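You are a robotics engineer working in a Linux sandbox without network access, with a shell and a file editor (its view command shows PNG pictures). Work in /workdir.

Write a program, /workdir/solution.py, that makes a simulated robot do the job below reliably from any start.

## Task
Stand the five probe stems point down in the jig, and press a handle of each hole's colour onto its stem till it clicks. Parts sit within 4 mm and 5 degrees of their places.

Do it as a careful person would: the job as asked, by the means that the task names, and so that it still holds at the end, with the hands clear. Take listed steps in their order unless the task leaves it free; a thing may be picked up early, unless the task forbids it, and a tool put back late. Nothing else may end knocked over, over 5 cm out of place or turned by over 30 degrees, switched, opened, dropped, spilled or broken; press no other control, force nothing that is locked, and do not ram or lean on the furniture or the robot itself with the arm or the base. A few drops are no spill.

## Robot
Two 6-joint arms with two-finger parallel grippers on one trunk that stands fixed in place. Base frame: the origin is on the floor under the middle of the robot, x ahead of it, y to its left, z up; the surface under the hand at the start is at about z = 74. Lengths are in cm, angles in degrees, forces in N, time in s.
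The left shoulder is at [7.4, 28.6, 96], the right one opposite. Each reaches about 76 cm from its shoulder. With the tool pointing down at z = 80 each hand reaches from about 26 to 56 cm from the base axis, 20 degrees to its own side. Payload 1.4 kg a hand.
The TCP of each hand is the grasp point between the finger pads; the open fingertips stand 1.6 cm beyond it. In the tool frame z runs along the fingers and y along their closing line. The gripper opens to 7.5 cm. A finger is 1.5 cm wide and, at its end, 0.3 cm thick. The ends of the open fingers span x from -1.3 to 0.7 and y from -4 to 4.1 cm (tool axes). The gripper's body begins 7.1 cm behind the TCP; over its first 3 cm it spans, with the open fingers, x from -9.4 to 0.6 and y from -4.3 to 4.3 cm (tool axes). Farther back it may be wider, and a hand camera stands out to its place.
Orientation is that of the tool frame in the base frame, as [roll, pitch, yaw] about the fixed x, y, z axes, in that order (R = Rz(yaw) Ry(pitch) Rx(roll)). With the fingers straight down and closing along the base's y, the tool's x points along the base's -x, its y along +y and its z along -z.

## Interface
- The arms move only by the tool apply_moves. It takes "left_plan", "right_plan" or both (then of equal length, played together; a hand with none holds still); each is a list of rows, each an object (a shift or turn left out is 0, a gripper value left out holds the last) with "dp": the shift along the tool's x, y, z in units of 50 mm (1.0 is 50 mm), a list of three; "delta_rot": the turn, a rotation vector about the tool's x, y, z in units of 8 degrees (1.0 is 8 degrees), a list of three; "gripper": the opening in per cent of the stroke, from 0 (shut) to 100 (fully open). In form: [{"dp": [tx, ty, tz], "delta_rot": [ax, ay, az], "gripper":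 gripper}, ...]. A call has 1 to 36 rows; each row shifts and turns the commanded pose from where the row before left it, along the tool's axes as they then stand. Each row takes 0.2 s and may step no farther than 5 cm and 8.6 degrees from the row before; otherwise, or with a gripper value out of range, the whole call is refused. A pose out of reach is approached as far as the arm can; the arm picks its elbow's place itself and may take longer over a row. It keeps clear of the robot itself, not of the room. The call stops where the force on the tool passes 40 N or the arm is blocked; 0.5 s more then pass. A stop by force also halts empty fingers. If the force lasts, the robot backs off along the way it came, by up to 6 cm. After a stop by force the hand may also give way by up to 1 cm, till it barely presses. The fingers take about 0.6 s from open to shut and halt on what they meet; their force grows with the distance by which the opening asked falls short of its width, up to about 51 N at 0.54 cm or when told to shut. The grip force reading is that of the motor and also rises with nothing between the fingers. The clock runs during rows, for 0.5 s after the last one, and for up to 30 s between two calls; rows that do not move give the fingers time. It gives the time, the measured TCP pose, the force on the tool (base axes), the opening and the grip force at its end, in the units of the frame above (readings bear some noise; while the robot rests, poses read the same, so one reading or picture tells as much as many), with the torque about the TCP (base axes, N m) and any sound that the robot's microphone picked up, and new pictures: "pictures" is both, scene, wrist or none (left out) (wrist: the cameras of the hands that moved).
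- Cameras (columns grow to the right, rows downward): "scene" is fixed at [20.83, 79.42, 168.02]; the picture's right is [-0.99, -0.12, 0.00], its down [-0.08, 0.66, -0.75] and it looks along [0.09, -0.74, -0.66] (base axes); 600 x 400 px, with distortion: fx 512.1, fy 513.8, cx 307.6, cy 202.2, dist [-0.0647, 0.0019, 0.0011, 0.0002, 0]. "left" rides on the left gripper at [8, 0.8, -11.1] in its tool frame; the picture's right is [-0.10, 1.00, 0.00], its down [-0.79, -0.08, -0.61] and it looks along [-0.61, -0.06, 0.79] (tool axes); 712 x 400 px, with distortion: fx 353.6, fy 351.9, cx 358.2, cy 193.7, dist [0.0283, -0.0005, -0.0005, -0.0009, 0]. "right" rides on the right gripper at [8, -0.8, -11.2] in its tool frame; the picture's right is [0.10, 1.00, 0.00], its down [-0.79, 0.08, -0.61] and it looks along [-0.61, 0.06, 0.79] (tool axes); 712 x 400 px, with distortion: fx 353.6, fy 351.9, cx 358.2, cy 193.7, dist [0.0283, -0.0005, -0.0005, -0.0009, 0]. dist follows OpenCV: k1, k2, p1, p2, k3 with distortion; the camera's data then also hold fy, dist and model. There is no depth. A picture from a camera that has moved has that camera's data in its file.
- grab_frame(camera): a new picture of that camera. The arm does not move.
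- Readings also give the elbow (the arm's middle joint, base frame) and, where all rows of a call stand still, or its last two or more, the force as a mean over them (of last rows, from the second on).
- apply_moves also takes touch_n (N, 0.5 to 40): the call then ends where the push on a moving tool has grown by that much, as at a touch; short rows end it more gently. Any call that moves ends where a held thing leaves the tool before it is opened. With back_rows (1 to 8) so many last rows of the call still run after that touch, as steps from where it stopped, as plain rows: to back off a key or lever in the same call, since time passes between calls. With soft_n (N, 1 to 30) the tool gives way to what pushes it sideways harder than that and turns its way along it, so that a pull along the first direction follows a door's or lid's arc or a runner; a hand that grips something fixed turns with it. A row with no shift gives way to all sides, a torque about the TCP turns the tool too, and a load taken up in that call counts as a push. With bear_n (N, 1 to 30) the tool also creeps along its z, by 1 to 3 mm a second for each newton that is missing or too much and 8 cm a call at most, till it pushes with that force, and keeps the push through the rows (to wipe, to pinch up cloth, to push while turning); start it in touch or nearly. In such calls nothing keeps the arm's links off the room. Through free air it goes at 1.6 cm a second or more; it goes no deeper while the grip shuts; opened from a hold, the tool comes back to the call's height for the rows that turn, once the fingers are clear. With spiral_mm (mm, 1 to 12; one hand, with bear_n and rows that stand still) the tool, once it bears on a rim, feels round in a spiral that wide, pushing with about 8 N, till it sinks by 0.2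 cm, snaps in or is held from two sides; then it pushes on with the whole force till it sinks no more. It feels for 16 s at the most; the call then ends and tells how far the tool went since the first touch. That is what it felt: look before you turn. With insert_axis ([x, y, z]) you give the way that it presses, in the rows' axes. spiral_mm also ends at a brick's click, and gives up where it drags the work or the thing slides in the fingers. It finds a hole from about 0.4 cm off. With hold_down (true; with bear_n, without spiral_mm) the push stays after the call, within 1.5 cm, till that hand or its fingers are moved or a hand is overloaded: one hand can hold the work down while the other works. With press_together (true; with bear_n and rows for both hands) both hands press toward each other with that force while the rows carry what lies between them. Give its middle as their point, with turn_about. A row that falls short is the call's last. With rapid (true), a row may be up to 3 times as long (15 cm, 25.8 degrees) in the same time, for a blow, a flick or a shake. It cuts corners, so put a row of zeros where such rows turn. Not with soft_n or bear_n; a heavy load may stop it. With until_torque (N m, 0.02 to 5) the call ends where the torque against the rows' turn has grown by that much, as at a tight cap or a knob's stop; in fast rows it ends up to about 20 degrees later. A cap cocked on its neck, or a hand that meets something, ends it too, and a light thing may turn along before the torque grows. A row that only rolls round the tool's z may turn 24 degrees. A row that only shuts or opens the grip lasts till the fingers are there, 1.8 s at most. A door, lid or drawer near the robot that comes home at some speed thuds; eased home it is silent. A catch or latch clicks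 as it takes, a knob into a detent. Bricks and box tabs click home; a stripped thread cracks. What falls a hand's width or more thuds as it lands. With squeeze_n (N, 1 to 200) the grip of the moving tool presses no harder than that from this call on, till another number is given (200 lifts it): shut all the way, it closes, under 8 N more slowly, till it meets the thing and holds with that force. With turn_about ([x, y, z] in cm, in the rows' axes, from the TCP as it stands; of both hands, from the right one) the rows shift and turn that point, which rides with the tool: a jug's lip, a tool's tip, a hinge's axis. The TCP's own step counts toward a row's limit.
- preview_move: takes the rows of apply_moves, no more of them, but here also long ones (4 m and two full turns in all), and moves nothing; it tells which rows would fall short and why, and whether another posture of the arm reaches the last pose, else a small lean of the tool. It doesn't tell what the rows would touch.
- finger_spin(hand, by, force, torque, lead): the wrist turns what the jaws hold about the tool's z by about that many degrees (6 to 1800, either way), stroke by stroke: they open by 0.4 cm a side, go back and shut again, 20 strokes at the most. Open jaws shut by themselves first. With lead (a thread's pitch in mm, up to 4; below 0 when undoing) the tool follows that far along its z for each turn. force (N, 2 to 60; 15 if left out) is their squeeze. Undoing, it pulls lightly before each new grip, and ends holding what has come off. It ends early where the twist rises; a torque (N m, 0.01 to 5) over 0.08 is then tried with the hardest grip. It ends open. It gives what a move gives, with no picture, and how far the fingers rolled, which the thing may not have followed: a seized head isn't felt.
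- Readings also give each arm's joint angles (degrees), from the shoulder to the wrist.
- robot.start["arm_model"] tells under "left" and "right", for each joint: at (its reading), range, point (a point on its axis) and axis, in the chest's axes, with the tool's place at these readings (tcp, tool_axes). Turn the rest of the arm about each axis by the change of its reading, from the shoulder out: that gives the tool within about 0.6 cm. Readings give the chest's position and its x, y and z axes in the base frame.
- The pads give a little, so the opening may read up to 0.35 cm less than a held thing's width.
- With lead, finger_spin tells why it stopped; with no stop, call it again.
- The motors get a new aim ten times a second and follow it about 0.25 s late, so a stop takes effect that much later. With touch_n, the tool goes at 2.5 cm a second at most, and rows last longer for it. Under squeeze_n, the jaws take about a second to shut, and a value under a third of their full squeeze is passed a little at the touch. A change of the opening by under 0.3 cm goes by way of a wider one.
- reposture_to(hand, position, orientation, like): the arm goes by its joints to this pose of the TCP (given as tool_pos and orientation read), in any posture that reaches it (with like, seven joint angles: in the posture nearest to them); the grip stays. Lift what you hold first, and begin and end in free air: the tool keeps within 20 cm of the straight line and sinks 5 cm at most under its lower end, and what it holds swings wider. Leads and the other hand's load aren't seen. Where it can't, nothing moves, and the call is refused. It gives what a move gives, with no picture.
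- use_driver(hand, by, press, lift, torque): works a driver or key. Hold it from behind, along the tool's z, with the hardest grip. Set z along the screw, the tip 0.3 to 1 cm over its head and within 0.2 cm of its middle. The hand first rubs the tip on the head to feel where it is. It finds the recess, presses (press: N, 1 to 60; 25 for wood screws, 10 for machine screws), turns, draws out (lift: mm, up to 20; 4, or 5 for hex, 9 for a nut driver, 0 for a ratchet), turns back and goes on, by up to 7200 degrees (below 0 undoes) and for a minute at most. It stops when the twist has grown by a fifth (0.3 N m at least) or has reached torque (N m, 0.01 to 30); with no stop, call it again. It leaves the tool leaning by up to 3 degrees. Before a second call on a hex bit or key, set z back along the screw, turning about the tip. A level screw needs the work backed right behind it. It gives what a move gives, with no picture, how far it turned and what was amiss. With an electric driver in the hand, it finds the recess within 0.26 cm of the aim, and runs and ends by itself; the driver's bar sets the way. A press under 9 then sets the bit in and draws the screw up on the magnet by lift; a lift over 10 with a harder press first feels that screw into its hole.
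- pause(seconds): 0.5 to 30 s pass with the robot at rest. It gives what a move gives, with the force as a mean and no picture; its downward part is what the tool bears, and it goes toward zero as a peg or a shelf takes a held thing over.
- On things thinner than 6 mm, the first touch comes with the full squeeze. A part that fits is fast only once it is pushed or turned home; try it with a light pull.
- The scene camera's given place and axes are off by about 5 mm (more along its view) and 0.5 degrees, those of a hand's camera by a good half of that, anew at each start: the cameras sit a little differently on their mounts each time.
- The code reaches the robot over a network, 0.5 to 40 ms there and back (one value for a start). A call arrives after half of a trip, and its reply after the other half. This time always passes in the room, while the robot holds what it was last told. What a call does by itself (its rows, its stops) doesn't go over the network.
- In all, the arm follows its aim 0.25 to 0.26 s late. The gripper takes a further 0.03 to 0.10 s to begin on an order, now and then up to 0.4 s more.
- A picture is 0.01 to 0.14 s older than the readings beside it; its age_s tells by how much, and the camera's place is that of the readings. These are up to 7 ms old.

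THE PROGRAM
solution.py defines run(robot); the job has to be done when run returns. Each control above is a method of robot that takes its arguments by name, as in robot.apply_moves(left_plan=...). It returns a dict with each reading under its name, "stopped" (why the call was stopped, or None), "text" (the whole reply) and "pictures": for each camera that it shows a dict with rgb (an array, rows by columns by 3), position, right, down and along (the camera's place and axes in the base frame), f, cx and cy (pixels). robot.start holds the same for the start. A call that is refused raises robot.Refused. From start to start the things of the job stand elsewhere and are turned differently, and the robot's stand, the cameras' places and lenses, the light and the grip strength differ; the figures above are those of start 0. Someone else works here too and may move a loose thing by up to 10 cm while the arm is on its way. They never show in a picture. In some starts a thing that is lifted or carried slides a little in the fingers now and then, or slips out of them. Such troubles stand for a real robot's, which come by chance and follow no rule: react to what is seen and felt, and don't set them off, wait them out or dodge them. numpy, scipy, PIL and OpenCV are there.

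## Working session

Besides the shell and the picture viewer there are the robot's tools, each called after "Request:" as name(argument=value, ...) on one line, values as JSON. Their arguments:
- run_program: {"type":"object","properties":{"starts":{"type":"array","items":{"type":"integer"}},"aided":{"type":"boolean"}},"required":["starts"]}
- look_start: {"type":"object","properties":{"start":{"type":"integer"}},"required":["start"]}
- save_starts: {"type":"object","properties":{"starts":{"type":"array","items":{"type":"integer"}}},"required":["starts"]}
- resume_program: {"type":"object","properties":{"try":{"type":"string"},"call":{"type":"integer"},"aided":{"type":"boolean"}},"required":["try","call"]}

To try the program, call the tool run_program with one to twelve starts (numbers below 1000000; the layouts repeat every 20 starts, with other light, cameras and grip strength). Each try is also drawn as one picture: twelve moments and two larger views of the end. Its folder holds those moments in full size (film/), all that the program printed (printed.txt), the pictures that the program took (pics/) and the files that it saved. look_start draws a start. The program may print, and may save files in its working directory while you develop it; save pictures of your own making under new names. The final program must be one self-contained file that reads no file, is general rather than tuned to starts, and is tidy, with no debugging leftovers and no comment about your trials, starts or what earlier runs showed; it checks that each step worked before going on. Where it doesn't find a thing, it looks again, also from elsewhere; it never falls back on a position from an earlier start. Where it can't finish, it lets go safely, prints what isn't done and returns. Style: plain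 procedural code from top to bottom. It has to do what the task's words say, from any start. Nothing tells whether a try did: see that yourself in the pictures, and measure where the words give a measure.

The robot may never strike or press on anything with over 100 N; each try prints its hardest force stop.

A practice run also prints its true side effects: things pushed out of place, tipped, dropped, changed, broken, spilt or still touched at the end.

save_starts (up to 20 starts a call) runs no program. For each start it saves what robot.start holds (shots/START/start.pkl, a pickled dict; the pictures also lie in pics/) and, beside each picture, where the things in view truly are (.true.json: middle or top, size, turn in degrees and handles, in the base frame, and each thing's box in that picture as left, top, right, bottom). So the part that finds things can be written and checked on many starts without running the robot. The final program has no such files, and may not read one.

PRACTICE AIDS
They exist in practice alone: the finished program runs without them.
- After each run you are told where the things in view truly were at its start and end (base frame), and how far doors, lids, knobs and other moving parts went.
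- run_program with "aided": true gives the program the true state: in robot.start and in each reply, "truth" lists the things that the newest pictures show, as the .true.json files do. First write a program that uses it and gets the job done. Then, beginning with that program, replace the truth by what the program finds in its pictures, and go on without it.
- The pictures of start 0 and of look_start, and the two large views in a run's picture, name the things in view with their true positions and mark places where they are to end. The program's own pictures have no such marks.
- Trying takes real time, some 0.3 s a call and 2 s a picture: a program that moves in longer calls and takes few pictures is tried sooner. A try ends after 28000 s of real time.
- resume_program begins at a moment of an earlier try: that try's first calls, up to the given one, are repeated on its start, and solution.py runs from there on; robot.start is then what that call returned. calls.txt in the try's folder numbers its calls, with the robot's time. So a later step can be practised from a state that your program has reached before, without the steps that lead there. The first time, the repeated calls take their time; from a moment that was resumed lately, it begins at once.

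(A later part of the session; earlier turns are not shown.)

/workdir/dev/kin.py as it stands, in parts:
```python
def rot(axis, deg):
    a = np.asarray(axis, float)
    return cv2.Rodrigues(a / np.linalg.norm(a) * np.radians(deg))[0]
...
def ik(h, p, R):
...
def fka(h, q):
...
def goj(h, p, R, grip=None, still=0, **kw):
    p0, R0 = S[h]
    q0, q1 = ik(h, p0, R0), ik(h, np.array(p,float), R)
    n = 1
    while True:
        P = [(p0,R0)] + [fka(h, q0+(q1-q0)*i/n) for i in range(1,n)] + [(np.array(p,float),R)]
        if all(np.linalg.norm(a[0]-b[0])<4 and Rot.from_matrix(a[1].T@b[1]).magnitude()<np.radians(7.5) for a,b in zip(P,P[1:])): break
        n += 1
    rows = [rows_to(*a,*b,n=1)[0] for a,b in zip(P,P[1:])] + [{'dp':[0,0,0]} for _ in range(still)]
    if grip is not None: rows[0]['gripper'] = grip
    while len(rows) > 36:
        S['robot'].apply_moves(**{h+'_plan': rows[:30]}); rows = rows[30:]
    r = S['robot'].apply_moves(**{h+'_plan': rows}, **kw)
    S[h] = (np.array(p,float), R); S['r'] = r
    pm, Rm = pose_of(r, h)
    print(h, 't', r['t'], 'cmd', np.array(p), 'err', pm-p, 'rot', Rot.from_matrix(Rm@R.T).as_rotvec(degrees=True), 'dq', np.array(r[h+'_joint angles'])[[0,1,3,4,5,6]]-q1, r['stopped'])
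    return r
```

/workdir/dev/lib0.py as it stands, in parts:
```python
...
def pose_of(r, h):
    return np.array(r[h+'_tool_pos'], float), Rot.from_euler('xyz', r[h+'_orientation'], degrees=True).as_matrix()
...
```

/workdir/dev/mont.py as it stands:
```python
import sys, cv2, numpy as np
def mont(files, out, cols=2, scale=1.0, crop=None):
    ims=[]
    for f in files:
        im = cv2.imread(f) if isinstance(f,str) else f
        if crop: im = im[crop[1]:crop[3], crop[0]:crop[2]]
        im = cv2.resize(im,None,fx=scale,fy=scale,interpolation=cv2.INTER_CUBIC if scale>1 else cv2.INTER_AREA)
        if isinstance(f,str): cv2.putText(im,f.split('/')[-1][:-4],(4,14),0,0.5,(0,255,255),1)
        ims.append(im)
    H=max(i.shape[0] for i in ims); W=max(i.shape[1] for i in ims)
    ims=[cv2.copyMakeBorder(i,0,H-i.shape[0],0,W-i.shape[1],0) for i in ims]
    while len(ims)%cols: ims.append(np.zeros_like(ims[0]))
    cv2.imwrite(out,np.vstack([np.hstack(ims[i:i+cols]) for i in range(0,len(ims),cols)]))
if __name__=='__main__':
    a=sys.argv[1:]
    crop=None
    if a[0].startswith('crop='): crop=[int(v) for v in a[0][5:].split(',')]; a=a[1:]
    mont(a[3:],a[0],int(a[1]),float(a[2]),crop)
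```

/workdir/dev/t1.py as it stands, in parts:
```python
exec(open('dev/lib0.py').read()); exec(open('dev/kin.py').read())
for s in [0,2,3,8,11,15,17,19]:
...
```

View /workdir/v/a.png

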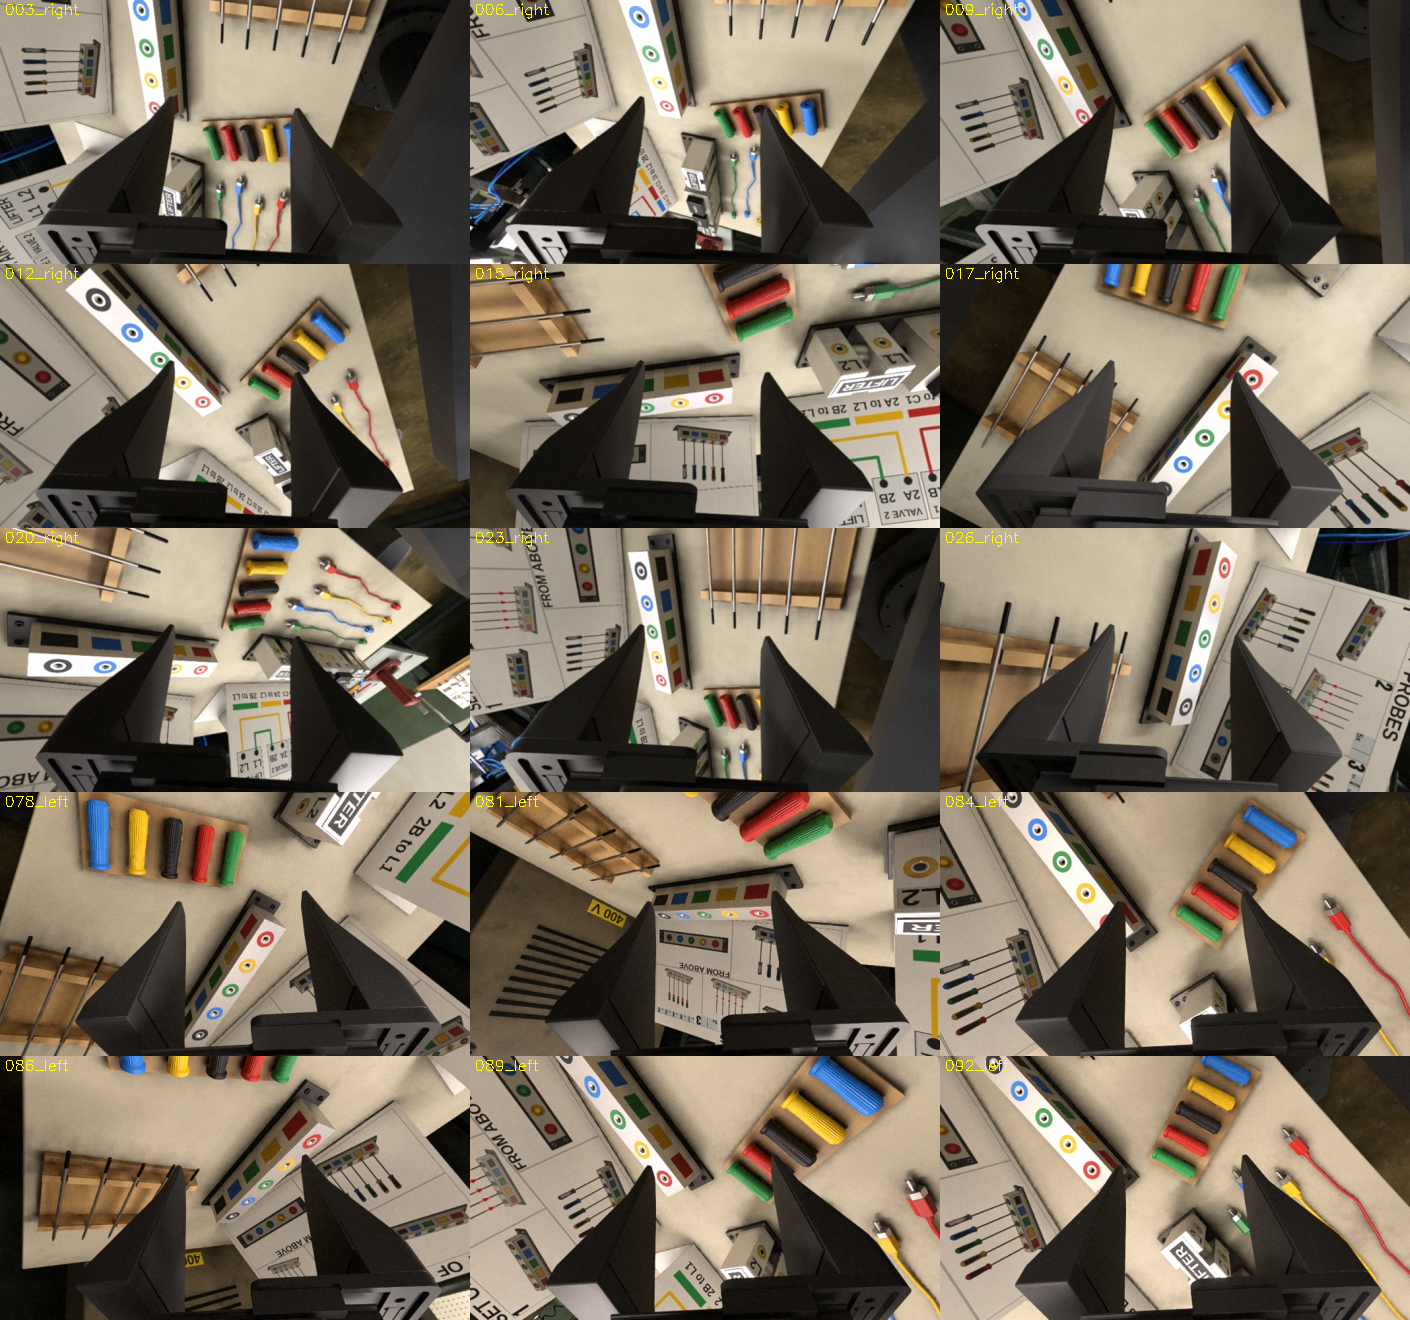

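```bash
cd /workdir; cat > dev/sfm.py <<'EOF'
exec(open('dev/lib0.py').read()); exec(open('dev/kin.py').read())
import sys, scipy.sparse as sp, scipy.sparse.linalg as spl
run = sys.argv[1]
log = pickle.load(open(run+'/log.pkl','rb'))
V = []
for h, r in log:
    for c in (['left','right'] if h=='start' else [h]):
        if h=='start': continue
        p = r['pictures'][c]
        V.append(dict(h=c, r=r, pic=p, R=np.column_stack([p['right'],p['down'],p['along']]), C=np.array(p['position'])))
for v in V:
    u,_,vt = np.linalg.svd(v['R']); v['R']=u@vt
masks={}
for h in ('left','right'):
    st = np.stack([v['pic']['rgb'].max(2) for v in V if v['h']==h])
    m = (np.percentile(st,85,axis=0)<100).astype(np.uint8)
    m[330:,60:660]=1
    ys,xs=np.nonzero(m)
    masks[h] = 255-255*cv2.dilate(m,np.ones((25,25),np.uint8))
sift = cv2.SIFT_create(3000, contrastThreshold=0.012, enable_precise_upscale=True)
for v in V:
    p=v['pic']; g = cv2.cvtColor(p['rgb'], cv2.COLOR_RGB2GRAY)
    k, d = sift.detectAndCompute(g, masks[v['h']])
    K = np.array([[p['f'],0,p['cx']],[0,p['fy'],p['cy']],[0,0,1]])
    v['uv']=np.array([a.pt for a in k]); v['n'] = cv2.undistortPoints(v['uv'][:,None], K, p['dist'])[:,0]; v['d']=np.sqrt(d/d.sum(1,keepdims=True))
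par = {}
def find(a):
    while par.setdefault(a,a)!=a: a=par[a]
    return a
bf = cv2.BFMatcher()
for i in range(len(V)):
    for j in range(i):
        a,b=V[i],V[j]
        m=[x for x,y in bf.knnMatch(a['d'],b['d'],k=2) if x.distance<0.75*y.distance]
        if len(m)<12: continue
        ia=np.array([x.queryIdx for x in m]); ib=np.array([x.trainIdx for x in m])
        ra=np.c_[a['n'][ia],np.ones(len(m))]@a['R'].T; rb=np.c_[b['n'][ib],np.ones(len(m))]@b['R'].T
        t=b['C']-a['C']
        if np.linalg.norm(t)<3:
            ok=np.linalg.norm(a['uv'][ia]-b['uv'][ib],axis=1)<40
        else:
            n=np.cross(t,ra); n/=np.linalg.norm(n,axis=1)[:,None]
            ok=np.abs((n*rb).sum(1))/np.linalg.norm(rb,axis=1)<0.15
        ia,ib=ia[ok],ib[ok]
        if len(ia)<12: continue
        E,inl=cv2.findEssentialMat(a['n'][ia],b['n'][ib],np.eye(3),cv2.RANSAC,0.999,1/350)
        if inl is None or inl.sum()<12: continue
        for x,y in zip(ia[inl[:,0]>0],ib[inl[:,0]>0]): par[find((i,x))]=find((j,y))
T={}
for a in list(par): T.setdefault(find(a),[]).append(a)
tracks=[]
for t in T.values():
    vs=[a[0] for a in t]
    if len(set(vs))<len(vs) or len(t)<3: continue
    Cs=np.array([V[i]['C'] for i in vs])
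    if np.ptp(Cs,axis=0).max()<5: continue
    A=np.zeros((3,3)); b=np.zeros(3)
    for i,k in t:
        d=V[i]['R']@np.r_[V[i]['n'][k],1]; d/=np.linalg.norm(d); M=np.eye(3)-np.outer(d,d); A+=M; b+=M@V[i]['C']
    X=np.linalg.solve(A,b)
    if not(60<X[2]<110 and 10<X[0]<100 and abs(X[1])<70): continue
    tracks.append((X,[(i,V[i]['n'][k]) for i,k in t]))
print(len(tracks), np.bincount([i for t in tracks for i,_ in t[1]],minlength=len(V)))
for v in V: v.pop('d')
pickle.dump((V,tracks),open(run+'/tracks.pkl','wb'))
EOF
cat > dev/ba.py <<'EOF'
exec(open('dev/lib0.py').read()); exec(open('dev/kin.py').read())
import sys, scipy.sparse as sp, scipy.sparse.linalg as spl
run = sys.argv[1]
V,tracks=pickle.load(open(run+'/tracks.pkl','rb'))
X=np.array([t[0] for t in tracks]); 
oi=np.array([i for t in tracks for i,_ in t[1]]); op=np.array([k for k,t in enumerate(tracks) for _ in t[1]]); on=np.array([n for t in tracks for _,n in t[1]])
R0=np.array([v['R'] for v in V]); C0=np.array([v['C'] for v in V]); R=R0.copy(); C=C0.copy()
def skew(a):
    z=np.zeros(len(a)); return np.stack([z,-a[:,2],a[:,1],a[:,2],z,-a[:,0],-a[:,1],a[:,0],z],1).reshape(-1,3,3)
for it in range(60):
    sc=max(0.6,20*0.85**it)
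    d=X[op]-C[oi]; c=np.einsum('nji,nj->ni',R[oi],d)
    res=(c[:,:2]/c[:,2:]-on)*353
    e=np.linalg.norm(res,axis=1); w=np.sqrt(1/(1+(e/sc)**2))/max(0.4,sc/2)
    Jp=np.zeros((len(c),2,3)); Jp[:,0,0]=Jp[:,1,1]=353/c[:,2]; Jp[:,:,2]=-353*c[:,:2]/c[:,2:]**2
    JX=Jp@R[oi].transpose(0,2,1)*w[:,None,None]
    J=np.concatenate([-JX, JX@skew(d), JX],2)
    cols=np.concatenate([oi[:,None]*6+np.arange(6), len(V)*6+op[:,None]*3+np.arange(3)],1)
    A=sp.csr_matrix((J.ravel(),(np.repeat(np.arange(2*len(c)),9),np.repeat(cols,2,0).ravel())),shape=(2*len(c),6*len(V)+3*len(X)))
    pw=np.r_[np.tile([1/1.5]*3+[1/0.07]*3,len(V)),np.full(3*len(X),0.05)]
    pr=np.r_[np.c_[C-C0,Rot.from_matrix(R@R0.transpose(0,2,1)).as_rotvec()].ravel(),np.zeros(3*len(X))]
    H=(A.T@A+sp.diags(pw**2)).tocsc()
    dx=-spl.spsolve(H,A.T@(res*w[:,None]).ravel()+pw**2*pr)
    dv=dx[:6*len(V)].reshape(-1,6); C+=dv[:,:3]; R=Rot.from_rotvec(dv[:,3:]).as_matrix()@R; X+=dx[6*len(V):].reshape(-1,3)
print('median',np.median(e),(e<1.5).mean())
for i,v in enumerate(V):
    p,Rt=pose_of(v['r'],v['h'])
    dR=R[i]@R0[i].T
    tcp=C[i]+dR@(p-C0[i])
    v['Rt']=R[i]; v['Ct']=C[i]; v['ninl']=((oi==i)&(e<1.5)).sum()
    print(i,v['h'][0],v['ninl'],'q',np.array(v['r'][v['h']+'_joint angles'])[[0,1,3,4,5,6]].round(),'dC',C[i]-C0[i],'dTCP',tcp-p,'rot',Rot.from_matrix(dR).as_rotvec(degrees=True),'tool',Rt.T@Rot.from_matrix(dR).as_rotvec(degrees=True))
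pickle.dump((V,X,oi,op,on,e),open(run+'/ba.pkl','wb'))
EOF
time python3 dev/sfm.py runs/004_start0; time python3 dev/ba.py runs/004_start0
```

```text
1286 [124 115 113 120 206  40  95 164  92 218 110 133 147 129 120 128 224 234 209 248 253 238 255 250 225 240 259 231 127  66  81  87 183 111 143 176 147 176 113
 119 114  63 108  62 195 173 193 199 172 204 190 218 200 195 189 215]
median 0.3334031276588498 0.8316008316008316
0 r 100 q [ 57.   1. 113.  56. 112. -32.] dC [ 0.13 -0.11 -0.1 ] dTCP [-0.03 -0.45 -0.38] rot [-1.43  1.4  -0.87] tool [-1.33  1.73  0.12]
1 r 105 q [ 32.  -3. 115.  45.  90. -49.] dC [-0.12 -0.08 -0.14] dTCP [-0.29 -0.16 -0.33] rot [-0.44  1.55 -0.32] tool [-1.35  0.82  0.46]
2 r 92 q [ 65.  32.  84.  67. 115.   5.] dC [ 0.6  -0.06  0.1 ] dTCP [ 0.41 -0.5  -0.21] rot [-1.6   1.43 -1.06] tool [-0.47  2.35  0.07]
3 r 90 q [ 31.  28.  71.  82.  86. -20.] dC [-0.15  0.1   0.26] dTCP [-0.32 -0.01  0.13] rot [-0.28  1.42 -0.84] tool [-0.92  1.04  0.94]
4 r 166 q [ 47.  17. 104.  41.  99.  57.] dC [ 0.45  0.04 -0.09] dTCP [ 0.18 -0.23 -0.45] rot [-1.21  1.88 -0.48] tool [1.67 1.53 0.28]
5 r 22 q [24. 37. 70. 77. 68. 84.] dC [0.72 0.29 0.2 ] dTCP [0.34 0.28 0.16] rot [ 0.06  1.48 -0.7 ] tool [0.9  0.81 1.1 ]
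6 r 75 q [ 23.  -0. 116.  50.  65.   2.] dC [-0.23  0.31  0.18] dTCP [-0.32  0.23  0.  ] rot [-0.05  1.34 -0.58] tool [-0.29  0.86  1.14]
7 r 149 q [ 58.  -8. 125.  53. 123. -22.] dC [ 0.11 -0.01 -0.09] dTCP [-0.04 -0.39 -0.42] rot [-1.45  1.42 -0.97] tool [-1.06  1.98 -0.22]
8 r 69 q [ 16. -10. 156. -10.  68.  92.] dC [0.4  0.44 0.04] dTCP [ 0.14  0.42 -0.23] rot [-0.21  1.59  0.06] tool [1.44 0.14 0.7 ]
9 r 170 q [44. 33. 74. 74. 99. 32.] dC [0.35 0.04 0.16] dTCP [ 0.05 -0.23 -0.1 ] rot [-0.61  1.71 -1.04] tool [0.31 1.92 0.76]
10 r 83 q [ 20.   6. 115.  46.  70.  10.] dC [-0.15  0.32  0.12] dTCP [-0.29  0.25 -0.07] rot [ 0.12  1.36 -0.56] tool [-0.26  0.98  1.07]
11 r 102 q [ 52.  23. 100.  43. 112.  86.] dC [ 0.67  0.1  -0.39] dTCP [ 0.37 -0.21 -0.63] rot [-1.6   1.98 -0.6 ] tool [ 2.53  0.59 -0.25]
12 r 118 q [ 48.  22.  96.  57. 109.  17.] dC [ 0.3  -0.07  0.04] dTCP [ 0.04 -0.4  -0.32] rot [-1.07  1.87 -0.93] tool [0.06 2.33 0.26]
13 r 110 q [ 58.  24. 104.  59. 126. -16.] dC [ 0.47 -0.01 -0.16] dTCP [ 0.26 -0.46 -0.39] rot [-1.38  1.38 -1.46] tool [-1.24  2.1   0.02]
14 r 88 q [35. 23. 99. 42. 95. 70.] dC [ 0.4   0.16 -0.02] dTCP [ 0.03  0.02 -0.35] rot [-0.68  2.21 -0.21] tool [1.87 1.35 0.21]
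15 r 107 q [  8.  -9. 133.  37.  46.  97.] dC [0.38 0.28 0.33] dTCP [0.13 0.44 0.29] rot [ 0.77  1.16 -0.28] tool [0.43 0.73 1.13]
16 r 200 q [35. 24. 82. 74. 90. 36.] dC [0.22 0.21 0.27] dTCP [-0.08  0.06  0.04] rot [-0.23  1.6  -0.81] tool [0.24 1.59 0.82]
17 r 212 q [35. 24. 81. 74. 90. 36.] dC [0.23 0.19 0.27] dTCP [-0.09  0.    0.03] rot [-0.33  1.67 -0.9 ] tool [0.35 1.66 0.9 ]
18 r 176 q [35. 26. 81. 74. 90. 36.] dC [0.27 0.22 0.17] dTCP [-0.05  0.05 -0.04] rot [-0.28  1.63 -0.92] tool [0.28 1.64 0.9 ]
19 r 222 q [35. 24. 81. 74. 90. 36.] dC [0.23 0.19 0.29] dTCP [-0.09 -0.    0.06] rot [-0.35  1.66 -0.87] tool [0.37 1.65 0.87]
20 r 232 q [35. 24. 81. 74. 90. 36.] dC [0.21 0.19 0.24] dTCP [-0.09  0.01  0.01] rot [-0.3   1.61 -0.87] tool [0.32 1.61 0.88]
21 r 212 q [35. 24. 80. 74. 90. 36.] dC [0.21 0.19 0.24] dTCP [-0.1  -0.01  0.01] rot [-0.39  1.62 -0.87] tool [0.41 1.61 0.88]
22 r 225 q [35. 24. 80. 75. 90. 36.] dC [0.2  0.16 0.26] dTCP [-0.12 -0.03  0.03] rot [-0.33  1.65 -0.9 ] tool [0.35 1.64 0.91]
23 r 217 q [35. 24. 80. 74. 90. 36.] dC [0.16 0.25 0.24] dTCP [-0.12  0.09  0.03] rot [-0.3   1.5  -0.74] tool [0.33 1.49 0.75]
24 r 210 q [35. 24. 81. 74. 91. 36.] dC [0.2  0.2  0.22] dTCP [-0.08 -0.    0.01] rot [-0.41  1.48 -0.83] tool [0.44 1.48 0.82]
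25 r 211 q [35. 24. 81. 74. 90. 36.] dC [0.26 0.12 0.25] dTCP [-0.04 -0.05  0.02] rot [-0.24  1.61 -0.94] tool [0.26 1.59 0.96]
26 r 236 q [35. 24. 81. 74. 90. 36.] dC [0.23 0.18 0.27] dTCP [-0.07  0.02  0.04] rot [-0.22  1.61 -0.87] tool [0.25 1.6  0.89]
27 r 204 q [35. 24. 81. 74. 90. 34.] dC [0.16 0.18 0.25] dTCP [-0.13  0.02  0.03] rot [-0.32  1.57 -0.71] tool [0.31 1.56 0.73]
28 l 88 q [ 48.  44.  60.  84. 107.  -4.] dC [-0.61  0.37 -0.24] dTCP [-0.08  0.37  0.03] rot [-0.25 -2.43  0.51] tool [-1.65 -1.41 -1.22]
29 l 51 q [ 36.   4. 129.  15.  77.  13.] dC [-0.27  0.08 -0.22] dTCP [-0.08  0.2  -0.06] rot [ 0.01 -0.96  0.71] tool [-0.67 -0.98 -0.11]
30 l 57 q [22. 29. 89. 61. 58. 77.] dC [ 0.23 -0.6   0.08] dTCP [ 0.38 -0.17  0.11] rot [ 1.83 -0.65  0.09] tool [-0.47 -1.88 -0.09]
31 l 57 q [ 56.  17. 106.  36. 107.  -2.] dC [-0.29  0.55 -0.52] dTCP [-0.04  0.52 -0.2 ] rot [-0.8  -1.41  0.49] tool [-0.9  -1.3  -0.62]
32 l 159 q [ 41.   7. 122.  24.  86.  94.] dC [ 0.38 -0.17  0.14] dTCP [0.53 0.09 0.32] rot [ 0.6  -1.02  1.  ] tool [ 0.5  -1.43 -0.35]
33 l 94 q [17. 25. 88. 72. 60. 65.] dC [ 0.28 -0.49  0.15] dTCP [ 0.46 -0.06  0.18] rot [ 1.83 -0.76  0.01] tool [-0.6  -1.89 -0.05]
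34 l 113 q [ 54.  29.  87.  55. 105.  79.] dC [ 0.01 -0.19 -0.3 ] dTCP [ 0.2  -0.06  0.  ] rot [ 0.12 -1.59  0.61] tool [ 0.42 -1.55 -0.6 ]
35 l 137 q [ 16.  14. 102.  48.  54.  48.] dC [ 0.16 -0.37  0.51] dTCP [ 0.24 -0.07  0.44] rot [ 1.39 -0.3   0.34] tool [-1.06 -1.01 -0.02]
36 l 118 q [ 27.   1. 132.   8.  55.  82.] dC [ 0.16 -0.34  0.64] dTCP [ 0.2  -0.11  0.57] rot [0.88 0.   0.59] tool [-0.48 -0.92 -0.2 ]
37 l 142 q [29. 20. 92. 61. 72. 75.] dC [ 0.06 -0.42  0.02] dTCP [ 0.29 -0.1   0.16] rot [ 1.34 -1.08  0.39] tool [-0.14 -1.76 -0.05]
38 l 88 q [32. 31. 90. 57. 69. 78.] dC [ 0.04 -0.52 -0.09] dTCP [ 0.31 -0.14  0.04] rot [ 1.6  -1.21  0.26] tool [-0.16 -2.02 -0.1 ]
39 l 99 q [48. 39. 62. 66. 89. 64.] dC [-0.31 -0.43 -0.25] dTCP [-0.02 -0.17  0.01] rot [ 0.73 -1.63  0.82] tool [-0.33 -1.9  -0.4 ]
40 l 86 q [ 65.  30.  90.  44. 119.  25.] dC [-0.48  0.37 -0.65] dTCP [-0.29  0.33 -0.24] rot [-0.88 -1.67  0.24] tool [-0.49 -1.72 -0.64]
41 l 41 q [38. 24. 97. 44. 79.  3.] dC [-0.5   0.11 -0.09] dTCP [-0.21  0.26 -0.01] rot [ 0.51 -1.32  0.63] tool [-1.3  -0.83 -0.17]
42 l 80 q [55. 39. 62. 69. 98. 19.] dC [-0.65  0.22 -0.3 ] dTCP [-0.34  0.27 -0.04] rot [-0.27 -1.55  0.57] tool [-0.78 -1.39 -0.52]
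43 l 43 q [ 49.  40.  62.  81.  90. -13.] dC [-0.6   0.58 -0.11] dTCP [-0.14  0.63 -0.02] rot [ 0.09 -1.95  0.6 ] tool [-1.74 -0.84 -0.67]
44 l 161 q [40. 32. 72. 78. 90. 39.] dC [-0.29 -0.16 -0.24] dTCP [0.09 0.08 0.02] rot [ 0.86 -1.92  0.53] tool [-0.86 -1.9  -0.57]
45 l 142 q [40. 32. 72. 77. 90. 39.] dC [-0.39 -0.24 -0.22] dTCP [-0.02 -0.03  0.04] rot [ 0.82 -1.9   0.36] tool [-0.83 -1.89 -0.4 ]
46 l 160 q [40. 31. 72. 77. 90. 39.] dC [-0.43 -0.27 -0.22] dTCP [-0.05 -0.06  0.04] rot [ 0.87 -1.94  0.29] tool [-0.88 -1.94 -0.31]
47 l 170 q [40. 30. 72. 77. 90. 39.] dC [-0.44 -0.25 -0.17] dTCP [-0.06 -0.05  0.1 ] rot [ 0.78 -1.96  0.37] tool [-0.8  -1.96 -0.36]
48 l 142 q [40. 30. 73. 77. 90. 40.] dC [-0.34 -0.18 -0.16] dTCP [0.05 0.04 0.11] rot [ 0.76 -1.95  0.5 ] tool [-0.77 -1.94 -0.51]
49 l 177 q [40. 30. 72. 77. 90. 40.] dC [-0.37 -0.22 -0.19] dTCP [0.01 0.01 0.08] rot [ 0.81 -1.94  0.53] tool [-0.83 -1.94 -0.51]
50 l 158 q [40. 30. 72. 78. 90. 40.] dC [-0.35 -0.21 -0.17] dTCP [0.03 0.01 0.11] rot [ 0.79 -1.98  0.47] tool [-0.8  -1.98 -0.47]
51 l 180 q [40. 30. 72. 77. 90. 40.] dC [-0.34 -0.14 -0.14] dTCP [0.04 0.05 0.14] rot [ 0.61 -1.99  0.47] tool [-0.62 -1.99 -0.44]
52 l 160 q [40. 30. 72. 77. 91. 40.] dC [-0.33 -0.21 -0.18] dTCP [0.06 0.01 0.11] rot [ 0.73 -2.04  0.53] tool [-0.75 -2.04 -0.52]
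53 l 165 q [40. 30. 72. 77. 89. 40.] dC [-0.43 -0.26 -0.17] dTCP [-0.06 -0.08  0.09] rot [ 0.69 -1.93  0.39] tool [-0.69 -1.94 -0.36]
54 l 153 q [40. 30. 72. 77. 90. 40.] dC [-0.41 -0.29 -0.16] dTCP [-0.05 -0.08  0.1 ] rot [ 0.73 -1.86  0.47] tool [-0.71 -1.87 -0.45]
55 l 176 q [40. 30. 72. 77. 90. 39.] dC [-0.39 -0.33 -0.17] dTCP [-0.02 -0.11  0.08] rot [ 0.83 -1.85  0.46] tool [-0.85 -1.84 -0.44]
real	1m46.513s
user	1m55.629s
sys	0m1.863s

real	0m45.490s
user	0m42.464s
sys	0m1.683s
```

```bash
cd /workdir; export OMP_NUM_THREADS=1 OPENBLAS_NUM_THREADS=1; (python3 dev/sfm.py runs/004_start5 >/dev/null; python3 dev/ba.py runs/004_start5 > v/ba5.txt) &
cat > dev/fit.py <<'EOF'
exec(open('dev/lib0.py').read()); exec(open('dev/kin.py').read())
import sys
from scipy.optimize import least_squares
V,X,oi,op,on,e=pickle.load(open(sys.argv[1]+'/ba.pkl','rb'))
def axes(h,q):
    p,R=fka(h,q); out=[]
    for j in range(6):
        d=np.zeros(6); d[j]=1e-3
        p2,R2=fka(h,q+d); out.append(np.r_[(p2-p)/1e-3, Rot.from_matrix(R2@R.T).as_rotvec(degrees=True)/1e-3])
    return np.array(out).T
def sk(a): return np.array([[0,-a[2],a[1]],[a[2],0,-a[0]],[-a[1],a[0],0]])
d2r=np.pi/180
for name,use in (('offsets',['off','cam']),('off+base',['off','cam','shift']),('off+grav',['off','cam','grav']),('off+grav+shift',['off','cam','grav','shift']),('off+gain',['off','cam','gain']),('all',['off','cam','grav','shift','gain'])):
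    A=[];b=[];W=[]
    for v in V:
        h=v['h']; p,R=pose_of(v['r'],h); q=ik(h,p,R); J=axes(h,q)
        dR=v['Rt']@v['R'].T; tcp=v['Ct']+dR@(p-v['C'])
        y=np.r_[tcp-p,Rot.from_matrix(dR).as_rotvec(degrees=True)]
        com=R@np.array([-4.4,0,-12])
        tau=-(J[:3]+np.cross(J[3:].T*d2r,com).T)[2]/d2r/30
        blocks=dict(off=J,cam=np.block([[R,np.zeros((3,3))],[np.zeros((3,3)),R]]),shift=np.r_[np.eye(3),np.zeros((3,3))],
            grav=np.c_[J[:,1:]*tau[1:],J[:,1]*np.sin(q[1]*d2r),J[:,1]*np.sin((q[1]+q[2]-14)*d2r),J[:,2]*np.sin((q[1]+q[2]-14)*d2r)],gain=J*(q-[35,20,90,60,90,30])/60)
        B=np.concatenate([blocks[k] for k in use],1)
        G=np.block([[np.eye(3),-sk(p-[35,0,80])*d2r,(p-[35,0,80])[:,None]/100],[np.zeros((3,3)),np.eye(3),np.zeros((3,1))]])
        A.append(np.c_[G,B*(h=='right'),B*(h=='left')]); b.append(y); W.append(np.r_[[20]*3,[10]*3]*min(1,v['ninl']/150))
    A=np.concatenate(A);b=np.concatenate(b);W=np.concatenate(W)
    x=np.linalg.solve((A*W[:,None]).T@(A*W[:,None])+np.eye(A.shape[1])*0.3,(A*W[:,None]).T@(b*W))
    r=(b-A@x).reshape(-1,6); n=(len(x)-7)//2
    print(name,'rms',np.sqrt((r**2).mean(0)).round(3)); print('  G',x[:7]); print('  R',x[7:7+n]); print('  L',x[7+n:])
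EOF
python3 dev/fit.py runs/004_start0; wait; python3 dev/fit.py runs/004_start5; sed -n '1,8p;30,36p' v/ba5.txt
```

```text
offsets rms [0.06 0.07 0.07 0.14 0.17 0.14]
  G [ 0.74  0.66  0.4   0.02 -0.84 -0.42  0.67]
  R [-1.2   0.32  0.64  1.21 -1.42 -0.37  0.13  0.1   0.17  0.25 -0.05 -0.37]
  L [ 0.82 -0.06  0.62 -0.57  0.8   0.85  0.29 -0.45  0.13 -0.16 -0.58 -0.82]
off+base rms [0.06 0.06 0.07 0.14 0.17 0.14]
  G [ 0.5   0.27  0.29 -0.03 -0.86 -0.89  0.59]
  R [-0.67  0.3   0.49  1.37 -1.46 -0.34  0.14  0.1   0.14  0.24 -0.04 -0.35  0.53  0.09  0.  ]
  L [ 0.37  0.11  0.66 -0.72  0.84  0.87  0.29 -0.45  0.17 -0.14 -0.58 -0.83 -0.03  0.18  0.29]
off+grav rms [0.05 0.06 0.06 0.11 0.1  0.12]
  G [ 0.91  0.5   0.42 -0.12 -1.04 -0.56  0.8 ]
  R [-0.97  1.45 -0.79  1.28 -1.53 -0.32  0.11  0.09  0.29  0.22  0.11 -0.32  0.68 -0.19  2.94  2.05  0.05 -0.23 -1.96  1.52]
  L [ 0.8  -0.49  0.25 -0.47  0.79  0.92  0.28 -0.45  0.22 -0.21 -0.47 -0.89  0.41  0.04  1.58  4.54  0.03  0.43 -0.65  0.68]
off+grav+shift rms [0.05 0.06 0.06 0.11 0.1  0.12]
  G [ 0.57  0.23  0.38 -0.15 -1.08 -0.9   0.58]
  R [-0.57  1.26 -0.71  1.46 -1.55 -0.28  0.12  0.1   0.28  0.2   0.12 -0.29  0.61  0.02  2.85  2.07  0.05 -0.15 -1.65  1.03  0.53  0.02 -0.02]
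  L [ 0.48  0.29 -0.04 -0.75  0.82  0.93  0.28 -0.46  0.32 -0.2  -0.43 -0.89  0.31  0.83  0.7   4.85  0.04  0.33 -0.83  0.18  0.04  0.21  0.4 ]
off+gain rms [0.06 0.06 0.06 0.1  0.1  0.09]
  G [ 1.02  0.58  0.11 -0.07 -1.18 -0.52  1.6 ]
  R [-0.87  0.25  0.36  1.82 -1.53 -0.26  0.08  0.09  0.16  0.17  0.07 -0.26 -0.46 -0.25 -0.62 -1.02 -0.43 -0.08]
  L [ 1.03 -0.29  0.57 -0.04  0.73  1.    0.25 -0.44  0.05 -0.09 -0.5  -0.96 -0.63  0.36 -0.4  -0.56 -0.82 -0.03]
all rms [0.05 0.06 0.06 0.1  0.09 0.09]
  G [ 0.57  0.28  0.31 -0.11 -1.2  -0.89  0.82]
  R [-0.48  0.46 -1.21  1.94 -1.57 -0.24  0.11  0.09  0.17  0.17  0.09 -0.25  0.6  -0.02  1.4   0.37 -0.    0.64 -0.93  1.17  0.59 -0.04 -0.15 -0.44 -0.89 -0.12
 -0.48 -0.39 -0.06]
  L [ 0.6   0.21 -0.66 -0.52  0.77  0.97  0.27 -0.44  0.26 -0.09 -0.46 -0.94  0.24  0.59  1.01  1.04  0.    0.42 -0.04  0.31 -0.03  0.32  0.46 -0.58 -0.11  0.22
  0.17 -0.72 -0.02]
offsets rms [0.08 0.09 0.08 0.23 0.21 0.16]
  G [ 1.    0.04  1.21  0.3  -2.65  1.53 -3.7 ]
  R [ 0.01  0.17  0.94  1.98 -0.18 -0.32 -0.5   0.22  0.08 -0.29 -0.22 -0.34]
  L [-0.37  0.35  0.82  2.36 -2.47 -2.22 -0.77 -0.25  0.4  -0.14 -0.42  2.24]
off+base rms [0.08 0.09 0.08 0.22 0.21 0.17]
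  G [ 0.64 -0.09  0.83  0.26 -2.62  1.26 -3.59]
  R [ 0.25  0.08  0.91  2.05 -0.2  -0.34 -0.49  0.21  0.06 -0.28 -0.22 -0.35  0.5   0.02  0.26]
  L [-0.77  0.37  1.1   2.07 -2.46 -2.29 -0.77 -0.25  0.46 -0.16 -0.44  2.31  0.14 -0.11  0.56]
off+grav rms [0.08 0.08 0.08 0.19 0.18 0.15]
  G [ 0.97  0.04  1.34  0.27 -2.74  1.53 -3.53]
  R [-0.04  0.5  -0.2   1.83 -0.26 -0.35 -0.5   0.2   0.21 -0.21 -0.11 -0.36 -0.09  0.44  1.63  2.32  0.05  0.06 -0.22  0.78]
  L [-0.37 -0.12 -0.01  2.42 -2.42 -2.22 -0.81 -0.27  0.61 -0.16 -0.26  2.24  0.52  0.99  1.47  1.88  0.02  0.12 -0.34 -0.08]
off+grav+shift rms [0.08 0.08 0.08 0.19 0.17 0.15]
  G [ 0.64 -0.09  0.88  0.24 -2.71  1.23 -3.45]
  R [ 0.24  0.22 -0.09  1.89 -0.27 -0.36 -0.5   0.19  0.17 -0.21 -0.12 -0.37  0.01  0.08  1.93  2.04  0.05  0.   -0.14  0.99  0.51  0.01  0.34]
  L [-0.75 -0.08 -0.05  2.24 -2.41 -2.26 -0.81 -0.27  0.64 -0.18 -0.28  2.28  0.59  1.    1.44  1.91  0.02  0.04 -0.43  0.14  0.13 -0.09  0.54]
off+gain rms [0.07 0.08 0.08 0.17 0.18 0.11]
  G [ 1.08  0.21  1.18  0.39 -2.91  1.63 -2.81]
  R [-0.05  0.26  1.15  1.93 -0.23 -0.31 -0.52  0.2   0.02 -0.28 -0.16 -0.33 -0.46 -0.47 -0.54 -0.5  -0.48 -0.  ]
  L [-0.06  0.67  0.43  2.58 -2.56 -2.14 -0.84 -0.24  0.42 -0.04 -0.32  2.16 -0.82 -0.09 -0.39 -0.62 -0.55 -0.06]
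all rms [0.08 0.08 0.07 0.17 0.17 0.11]
  G [ 0.74 -0.05  0.8   0.36 -2.91  1.18 -2.52]
  R [ 0.32  0.86  0.68  1.55 -0.28 -0.35 -0.53  0.18  0.07 -0.24 -0.16 -0.37 -0.3   0.4   2.19  0.13  0.02  0.1  -0.36  0.46  0.57  0.1   0.48 -0.42 -0.33 -0.57
 -0.08 -0.48  0.02]
  L [-0.63  0.    0.07  2.4  -2.59 -2.19 -0.87 -0.24  0.41 -0.08 -0.32  2.21  0.24  0.67  0.06  0.32  0.    0.   -0.04  0.36  0.18 -0.15  0.32 -0.71 -0.43 -0.72
 -0.75 -0.51 -0.06]
median 0.2835771838454675 0.8254163014899211
0 r 120 q [ 57.   1. 112.  56. 112. -32.] dC [ 0.21 -0.02 -0.15] dTCP [ 0.01 -0.32 -0.43] rot [-2.39 -0.39  2.11] tool [ 0.62  1.3  -2.88]
1 r 105 q [ 32.  -4. 116.  45.  90. -49.] dC [-0.04  0.53 -0.03] dTCP [-0.54  0.48 -0.3 ] rot [-1.42  0.29  2.57] tool [-0.77  0.63 -2.78]
2 r 98 q [ 65.  32.  84.  67. 115.   5.] dC [ 0.39 -0.58  0.07] dTCP [ 0.39 -0.73  0.01] rot [-2.22 -0.96  2.05] tool [ 1.97  0.47 -2.45]
3 r 45 q [ 31.  28.  69.  83.  85. -20.] dC [-0.17  0.44  0.28] dTCP [-0.52  0.4   0.13] rot [-1.03  0.11  2.48] tool [ 0.48  1.06 -2.42]
4 r 123 q [ 47.  16. 106.  40.  99.  57.] dC [ 0.14 -1.11 -0.11] dTCP [ 0.2  -0.93 -0.01] rot [-1.99 -0.6   2.33] tool [ 1.05 -0.48 -2.9 ]
5 r 16 q [24. 38. 69. 78. 67. 84.] dC [-0.86 -0.38  0.03] dTCP [-0.61 -0.48  0.08] rot [-0.72 -0.64  2.29] tool [ 0.69 -1.02 -2.16]
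6 r 59 q [ 24.  -0. 116.  50.  66.   2.] dC [ 0.4  -0.06 -0.06] dTCP [ 0.03  0.16 -0.15] rot [-0.68 -0.15  2.47] tool [ 0.08  1.18 -2.28]
28 l 38 q [ 48.  43.  60.  84. 107.  -4.] dC [ 0.17 -0.23  0.26] dTCP [-0.49 -0.08 -0.08] rot [ 1.58  2.58 -1.93] tool [0.76 2.15 2.77]
29 l 13 q [ 36.   4. 129.  15.  77.  12.] dC [ 0.1  -0.26  0.31] dTCP [-0.25 -0.52  0.13] rot [ 2.24 -1.02 -2.88] tool [-0.76  1.17  3.52]
30 l 33 q [22. 30. 89. 61. 58. 77.] dC [-1.24  0.13  0.18] dTCP [-0.87 -0.    0.26] rot [-0.09 -1.62 -2.1 ] tool [ 0.09 -0.52  2.6 ]
31 l 84 q [ 56.  18. 106.  36. 107.  -1.] dC [ 0.5  -0.11  0.21] dTCP [ 0.01  0.02 -0.42] rot [ 3.89  0.58 -2.88] tool [-0.5   2.45  4.19]
32 l 83 q [ 41.   7. 122.  24.  86.  93.] dC [-0.22  0.93 -0.76] dTCP [-0.07  0.95 -0.62] rot [ 2.75 -0.3  -3.  ] tool [-1.81 -0.79  3.57]
33 l 26 q [16. 25. 88. 72. 59. 64.] dC [-0.99  0.14  0.22] dTCP [-0.72 -0.28  0.3 ] rot [-1.4  -1.28 -1.88] tool [0.71 0.55 2.52]
34 l 45 q [ 53.  29.  88.  54. 105.  78.] dC [ 0.43  1.22 -0.12] dTCP [ 0.32  1.24 -0.25] rot [ 3.43  1.75 -2.69] tool [-2.96  0.39  3.62]
```

```bash
cd /workdir; cat > dev/rings.py <<'EOF'
def colour_of(rgb, white):
    c = np.asarray(rgb, float) / np.maximum(white, 1)
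    if c.max() - c.min() < 0.13:
        return 'black' if c.max() < 0.8 else None
    hue = np.degrees(np.arctan2(np.sqrt(3) * (c[1] - c[2]), 2 * c[0] - c[1] - c[2])) % 360
    for name, lo, hi in (('red', -35, 20), ('yellow', 25, 75), ('green', 95, 175), ('blue', 185, 250)):
        if (hue - lo) % 360 < hi - lo:
            return name
    return None

def sample(img, uv):
    uv = np.asarray(uv, np.float32)
    flat = uv.reshape(-1, uv.shape[-2], 2) if uv.ndim > 1 else uv.reshape(1, 1, 2)
    out = cv2.remap(img, np.ascontiguousarray(flat), None, cv2.INTER_LINEAR, borderMode=cv2.BORDER_REPLICATE)
    return out.reshape(uv.shape[:-1] + img.shape[2:])

def ring_blobs(rgb):
    """Coloured rings on white, each as (colour, centre, 2x2 map from the unit circle to its outer edge)."""
    img = rgb.astype(np.float32)
    low = cv2.GaussianBlur(img.min(2), (0, 0), 0.6)
    low = low / np.maximum(cv2.morphologyEx(low, cv2.MORPH_CLOSE, np.ones((21, 21), np.uint8)), 40)
    a = np.linspace(0, 2 * np.pi, 32, endpoint=False)
    circle = np.c_[np.cos(a), np.sin(a)]
    found = []
    for level in (0.7, 0.8, 0.6, 0.88, 0.5):
        contours, _ = cv2.findContours((low < level).astype(np.uint8), cv2.RETR_LIST, cv2.CHAIN_APPROX_NONE)
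        for c in contours:
            if not 24 < len(c) < 320:
                continue
            centre, size, turn = cv2.fitEllipse(c)
            centre = np.array(centre)
            if min(size) < max(6, 0.25 * max(size)) or any(np.linalg.norm(centre - f[1]) < 4 for f in found):
                continue
            A = rot([0, 0, 1], turn)[:2, :2] * (np.array(size) / 2 + 0.4)
            off = np.linalg.norm((c[:, 0] - centre) @ np.linalg.inv(A).T, axis=1)
            if off.std() > 0.03 + 0.5 / min(size):
                continue
            out, ring, gap, hole = (sample(img, centre + k * circle @ A.T) for k in (1.3, 0.78, 0.47, 0.12))
            white = np.median(out, axis=0)
            o, r, g, h = ((v / np.maximum(white, 1)).min(1) for v in (out, ring, gap, hole))
            depth = 1 - np.median(r)
            name = colour_of(np.median(ring, axis=0), white)
            if name and white.min() > 90 and white.min() > 0.6 * white.max() and depth > 0.15 and np.percentile(o, 10) > 1 - depth / 2 \
                    and np.percentile(r, 90) < 1 - depth / 2 and np.percentile(g, 80) > 1 - 0.65 * depth and h.min() < 0.8:
                found.append((name, centre, A))
    return found
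EOF
cat > dev/t2.py <<'EOF'
exec(open('dev/lib0.py').read()); exec(open('dev/kin.py').read()); exec(open('dev/rings.py').read()); exec(open('dev/mont.py').read().split('if __name__')[0])
import time
for run in ['runs/004_start0','runs/004_start5']:
    V,X,oi,op,on,e=pickle.load(open(run+'/ba.pkl','rb'))
    obs={}; ims=[]
    t=time.time()
    for i,v in enumerate(V):
        p=v['pic']; f=ring_blobs(p['rgb'])
        K = np.array([[p['f'],0,p['cx']],[0,p['fy'],p['cy']],[0,0,1]])
        im=p['rgb'][:,:,::-1].copy()
        for n,c,A in f:
            cv2.circle(im,tuple(int(x) for x in c),20,(255,0,255),2); cv2.putText(im,n,tuple(int(x)+10 for x in c),0,0.8,(255,0,255),2)
            d=v['Rt']@np.r_[cv2.undistortPoints(c[None,None],K,p['dist'])[0,0],1]
            obs.setdefault(n,[]).append((v['Ct'],d/np.linalg.norm(d),i,np.linalg.norm(A,axis=0).max()/p['f']/np.linalg.norm(d)))
        ims.append(im)
    print(time.time()-t)
    P={}
    for n,o in obs.items():
        w=np.ones(len(o))
        for it in range(10):
            A=sum(k*(np.eye(3)-np.outer(d,d)) for k,(c,d,_,_) in zip(w,o)); b=sum(k*(np.eye(3)-np.outer(d,d))@c for k,(c,d,_,_) in zip(w,o))
            x=np.linalg.solve(A,b); r=np.array([np.linalg.norm(np.cross(x-c,d)) for c,d,_,_ in o]); w=1/(1+(r/0.05)**2)
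        P[n]=x
        print(n,len(o),x,np.median(r).round(3),[(k[2],round(a,2)) for k,a in zip(o,r) if a>0.2], 'rad',np.median([k[3]*np.linalg.norm(x-k[0]) for k in o]))
    o=['black','blue','green','yellow','red']; print([np.linalg.norm(P[a]-P[b]).round(3) for a,b in zip(o,o[1:])])
    mont(ims[:16]+ims[28:42],'v/a%s.png'%run[-1],5,0.4)
EOF
python3 dev/t2.py
```

```text
6.344023704528809
yellow 55 [30.17 -0.53 96.97] 7.273 [(0, np.float64(13.17)), (1, np.float64(18.53)), (2, np.float64(4.21)), (2, np.float64(5.71)), (4, np.float64(4.48)), (4, np.float64(6.06)), (4, np.float64(6.5)), (7, np.float64(14.51)), (8, np.float64(9.09)), (9, np.float64(4.72)), (10, np.float64(14.54)), (11, np.float64(7.02)), (11, np.float64(9.91)), (12, np.float64(8.81)), (16, np.float64(7.26)), (17, np.float64(7.31)), (18, np.float64(7.13)), (18, np.float64(1.33)), (18, np.float64(0.88)), (19, np.float64(7.28)), (20, np.float64(7.3)), (20, np.float64(1.75)), (21, np.float64(7.3)), (21, np.float64(1.15)), (21, np.float64(1.86)), (22, np.float64(7.35)), (23, np.float64(7.27)), (24, np.float64(7.32)), (24, np.float64(1.69)), (25, np.float64(7.28)), (25, np.float64(1.79)), (25, np.float64(1.14)), (26, np.float64(7.24)), (26, np.float64(1.82)), (27, np.float64(7.46)), (28, np.float64(7.04)), (29, np.float64(17.19)), (29, np.float64(11.89)), (30, np.float64(8.73)), (31, np.float64(8.4)), (32, np.float64(3.71)), (32, np.float64(2.48)), (33, np.float64(9.72)), (35, np.float64(8.62)), (36, np.float64(3.45)), (37, np.float64(5.23)), (38, np.float64(3.89)), (39, np.float64(6.61)), (40, np.float64(7.8)), (41, np.float64(9.75)), (47, np.float64(9.56)), (47, np.float64(8.46)), (51, np.float64(9.5)), (51, np.float64(8.42))] rad 0.46496738352759653
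green 35 [48.21 -9.92 79.83] 0.019 [] rad 1.2868909433031555
red 46 [48.4  -0.25 79.87] 0.015 [] rad 1.297593813883147
blue 46 [ 48.1  -14.76  79.82] 0.02 [] rad 1.3396681110552215
black 36 [ 47.97 -19.59  79.82] 0.024 [(3, np.float64(25.79)), (37, np.float64(26.45)), (41, np.float64(12.68)), (50, np.float64(40.7))] rad 1.4598086109554131
[np.float64(4.826), np.float64(4.843), np.float64(26.6), np.float64(25.0)]
4.9013237953186035
blue 32 [47.08 -4.36 81.11] 0.017 [] rad 1.2243044621911305
black 36 [47.19 -8.97 81.09] 0.022 [] rad 1.2357232520420927
red 32 [46.68  9.46 81.23] 0.017 [] rad 1.2658465708634434
yellow 42 [46.82  4.85 81.18] 0.02 [(4, np.float64(17.22)), (9, np.float64(16.13)), (12, np.float64(17.23)), (21, np.float64(15.83)), (25, np.float64(15.82)), (34, np.float64(18.3)), (34, np.float64(16.29)), (46, np.float64(18.47)), (47, np.float64(18.58)), (51, np.float64(18.54))] rad 1.2267448556158527
green 30 [46.94  0.25 81.15] 0.015 [] rad 1.2338639814087196
[np.float64(4.61), np.float64(4.611), np.float64(4.61), np.float64(4.613)]
```

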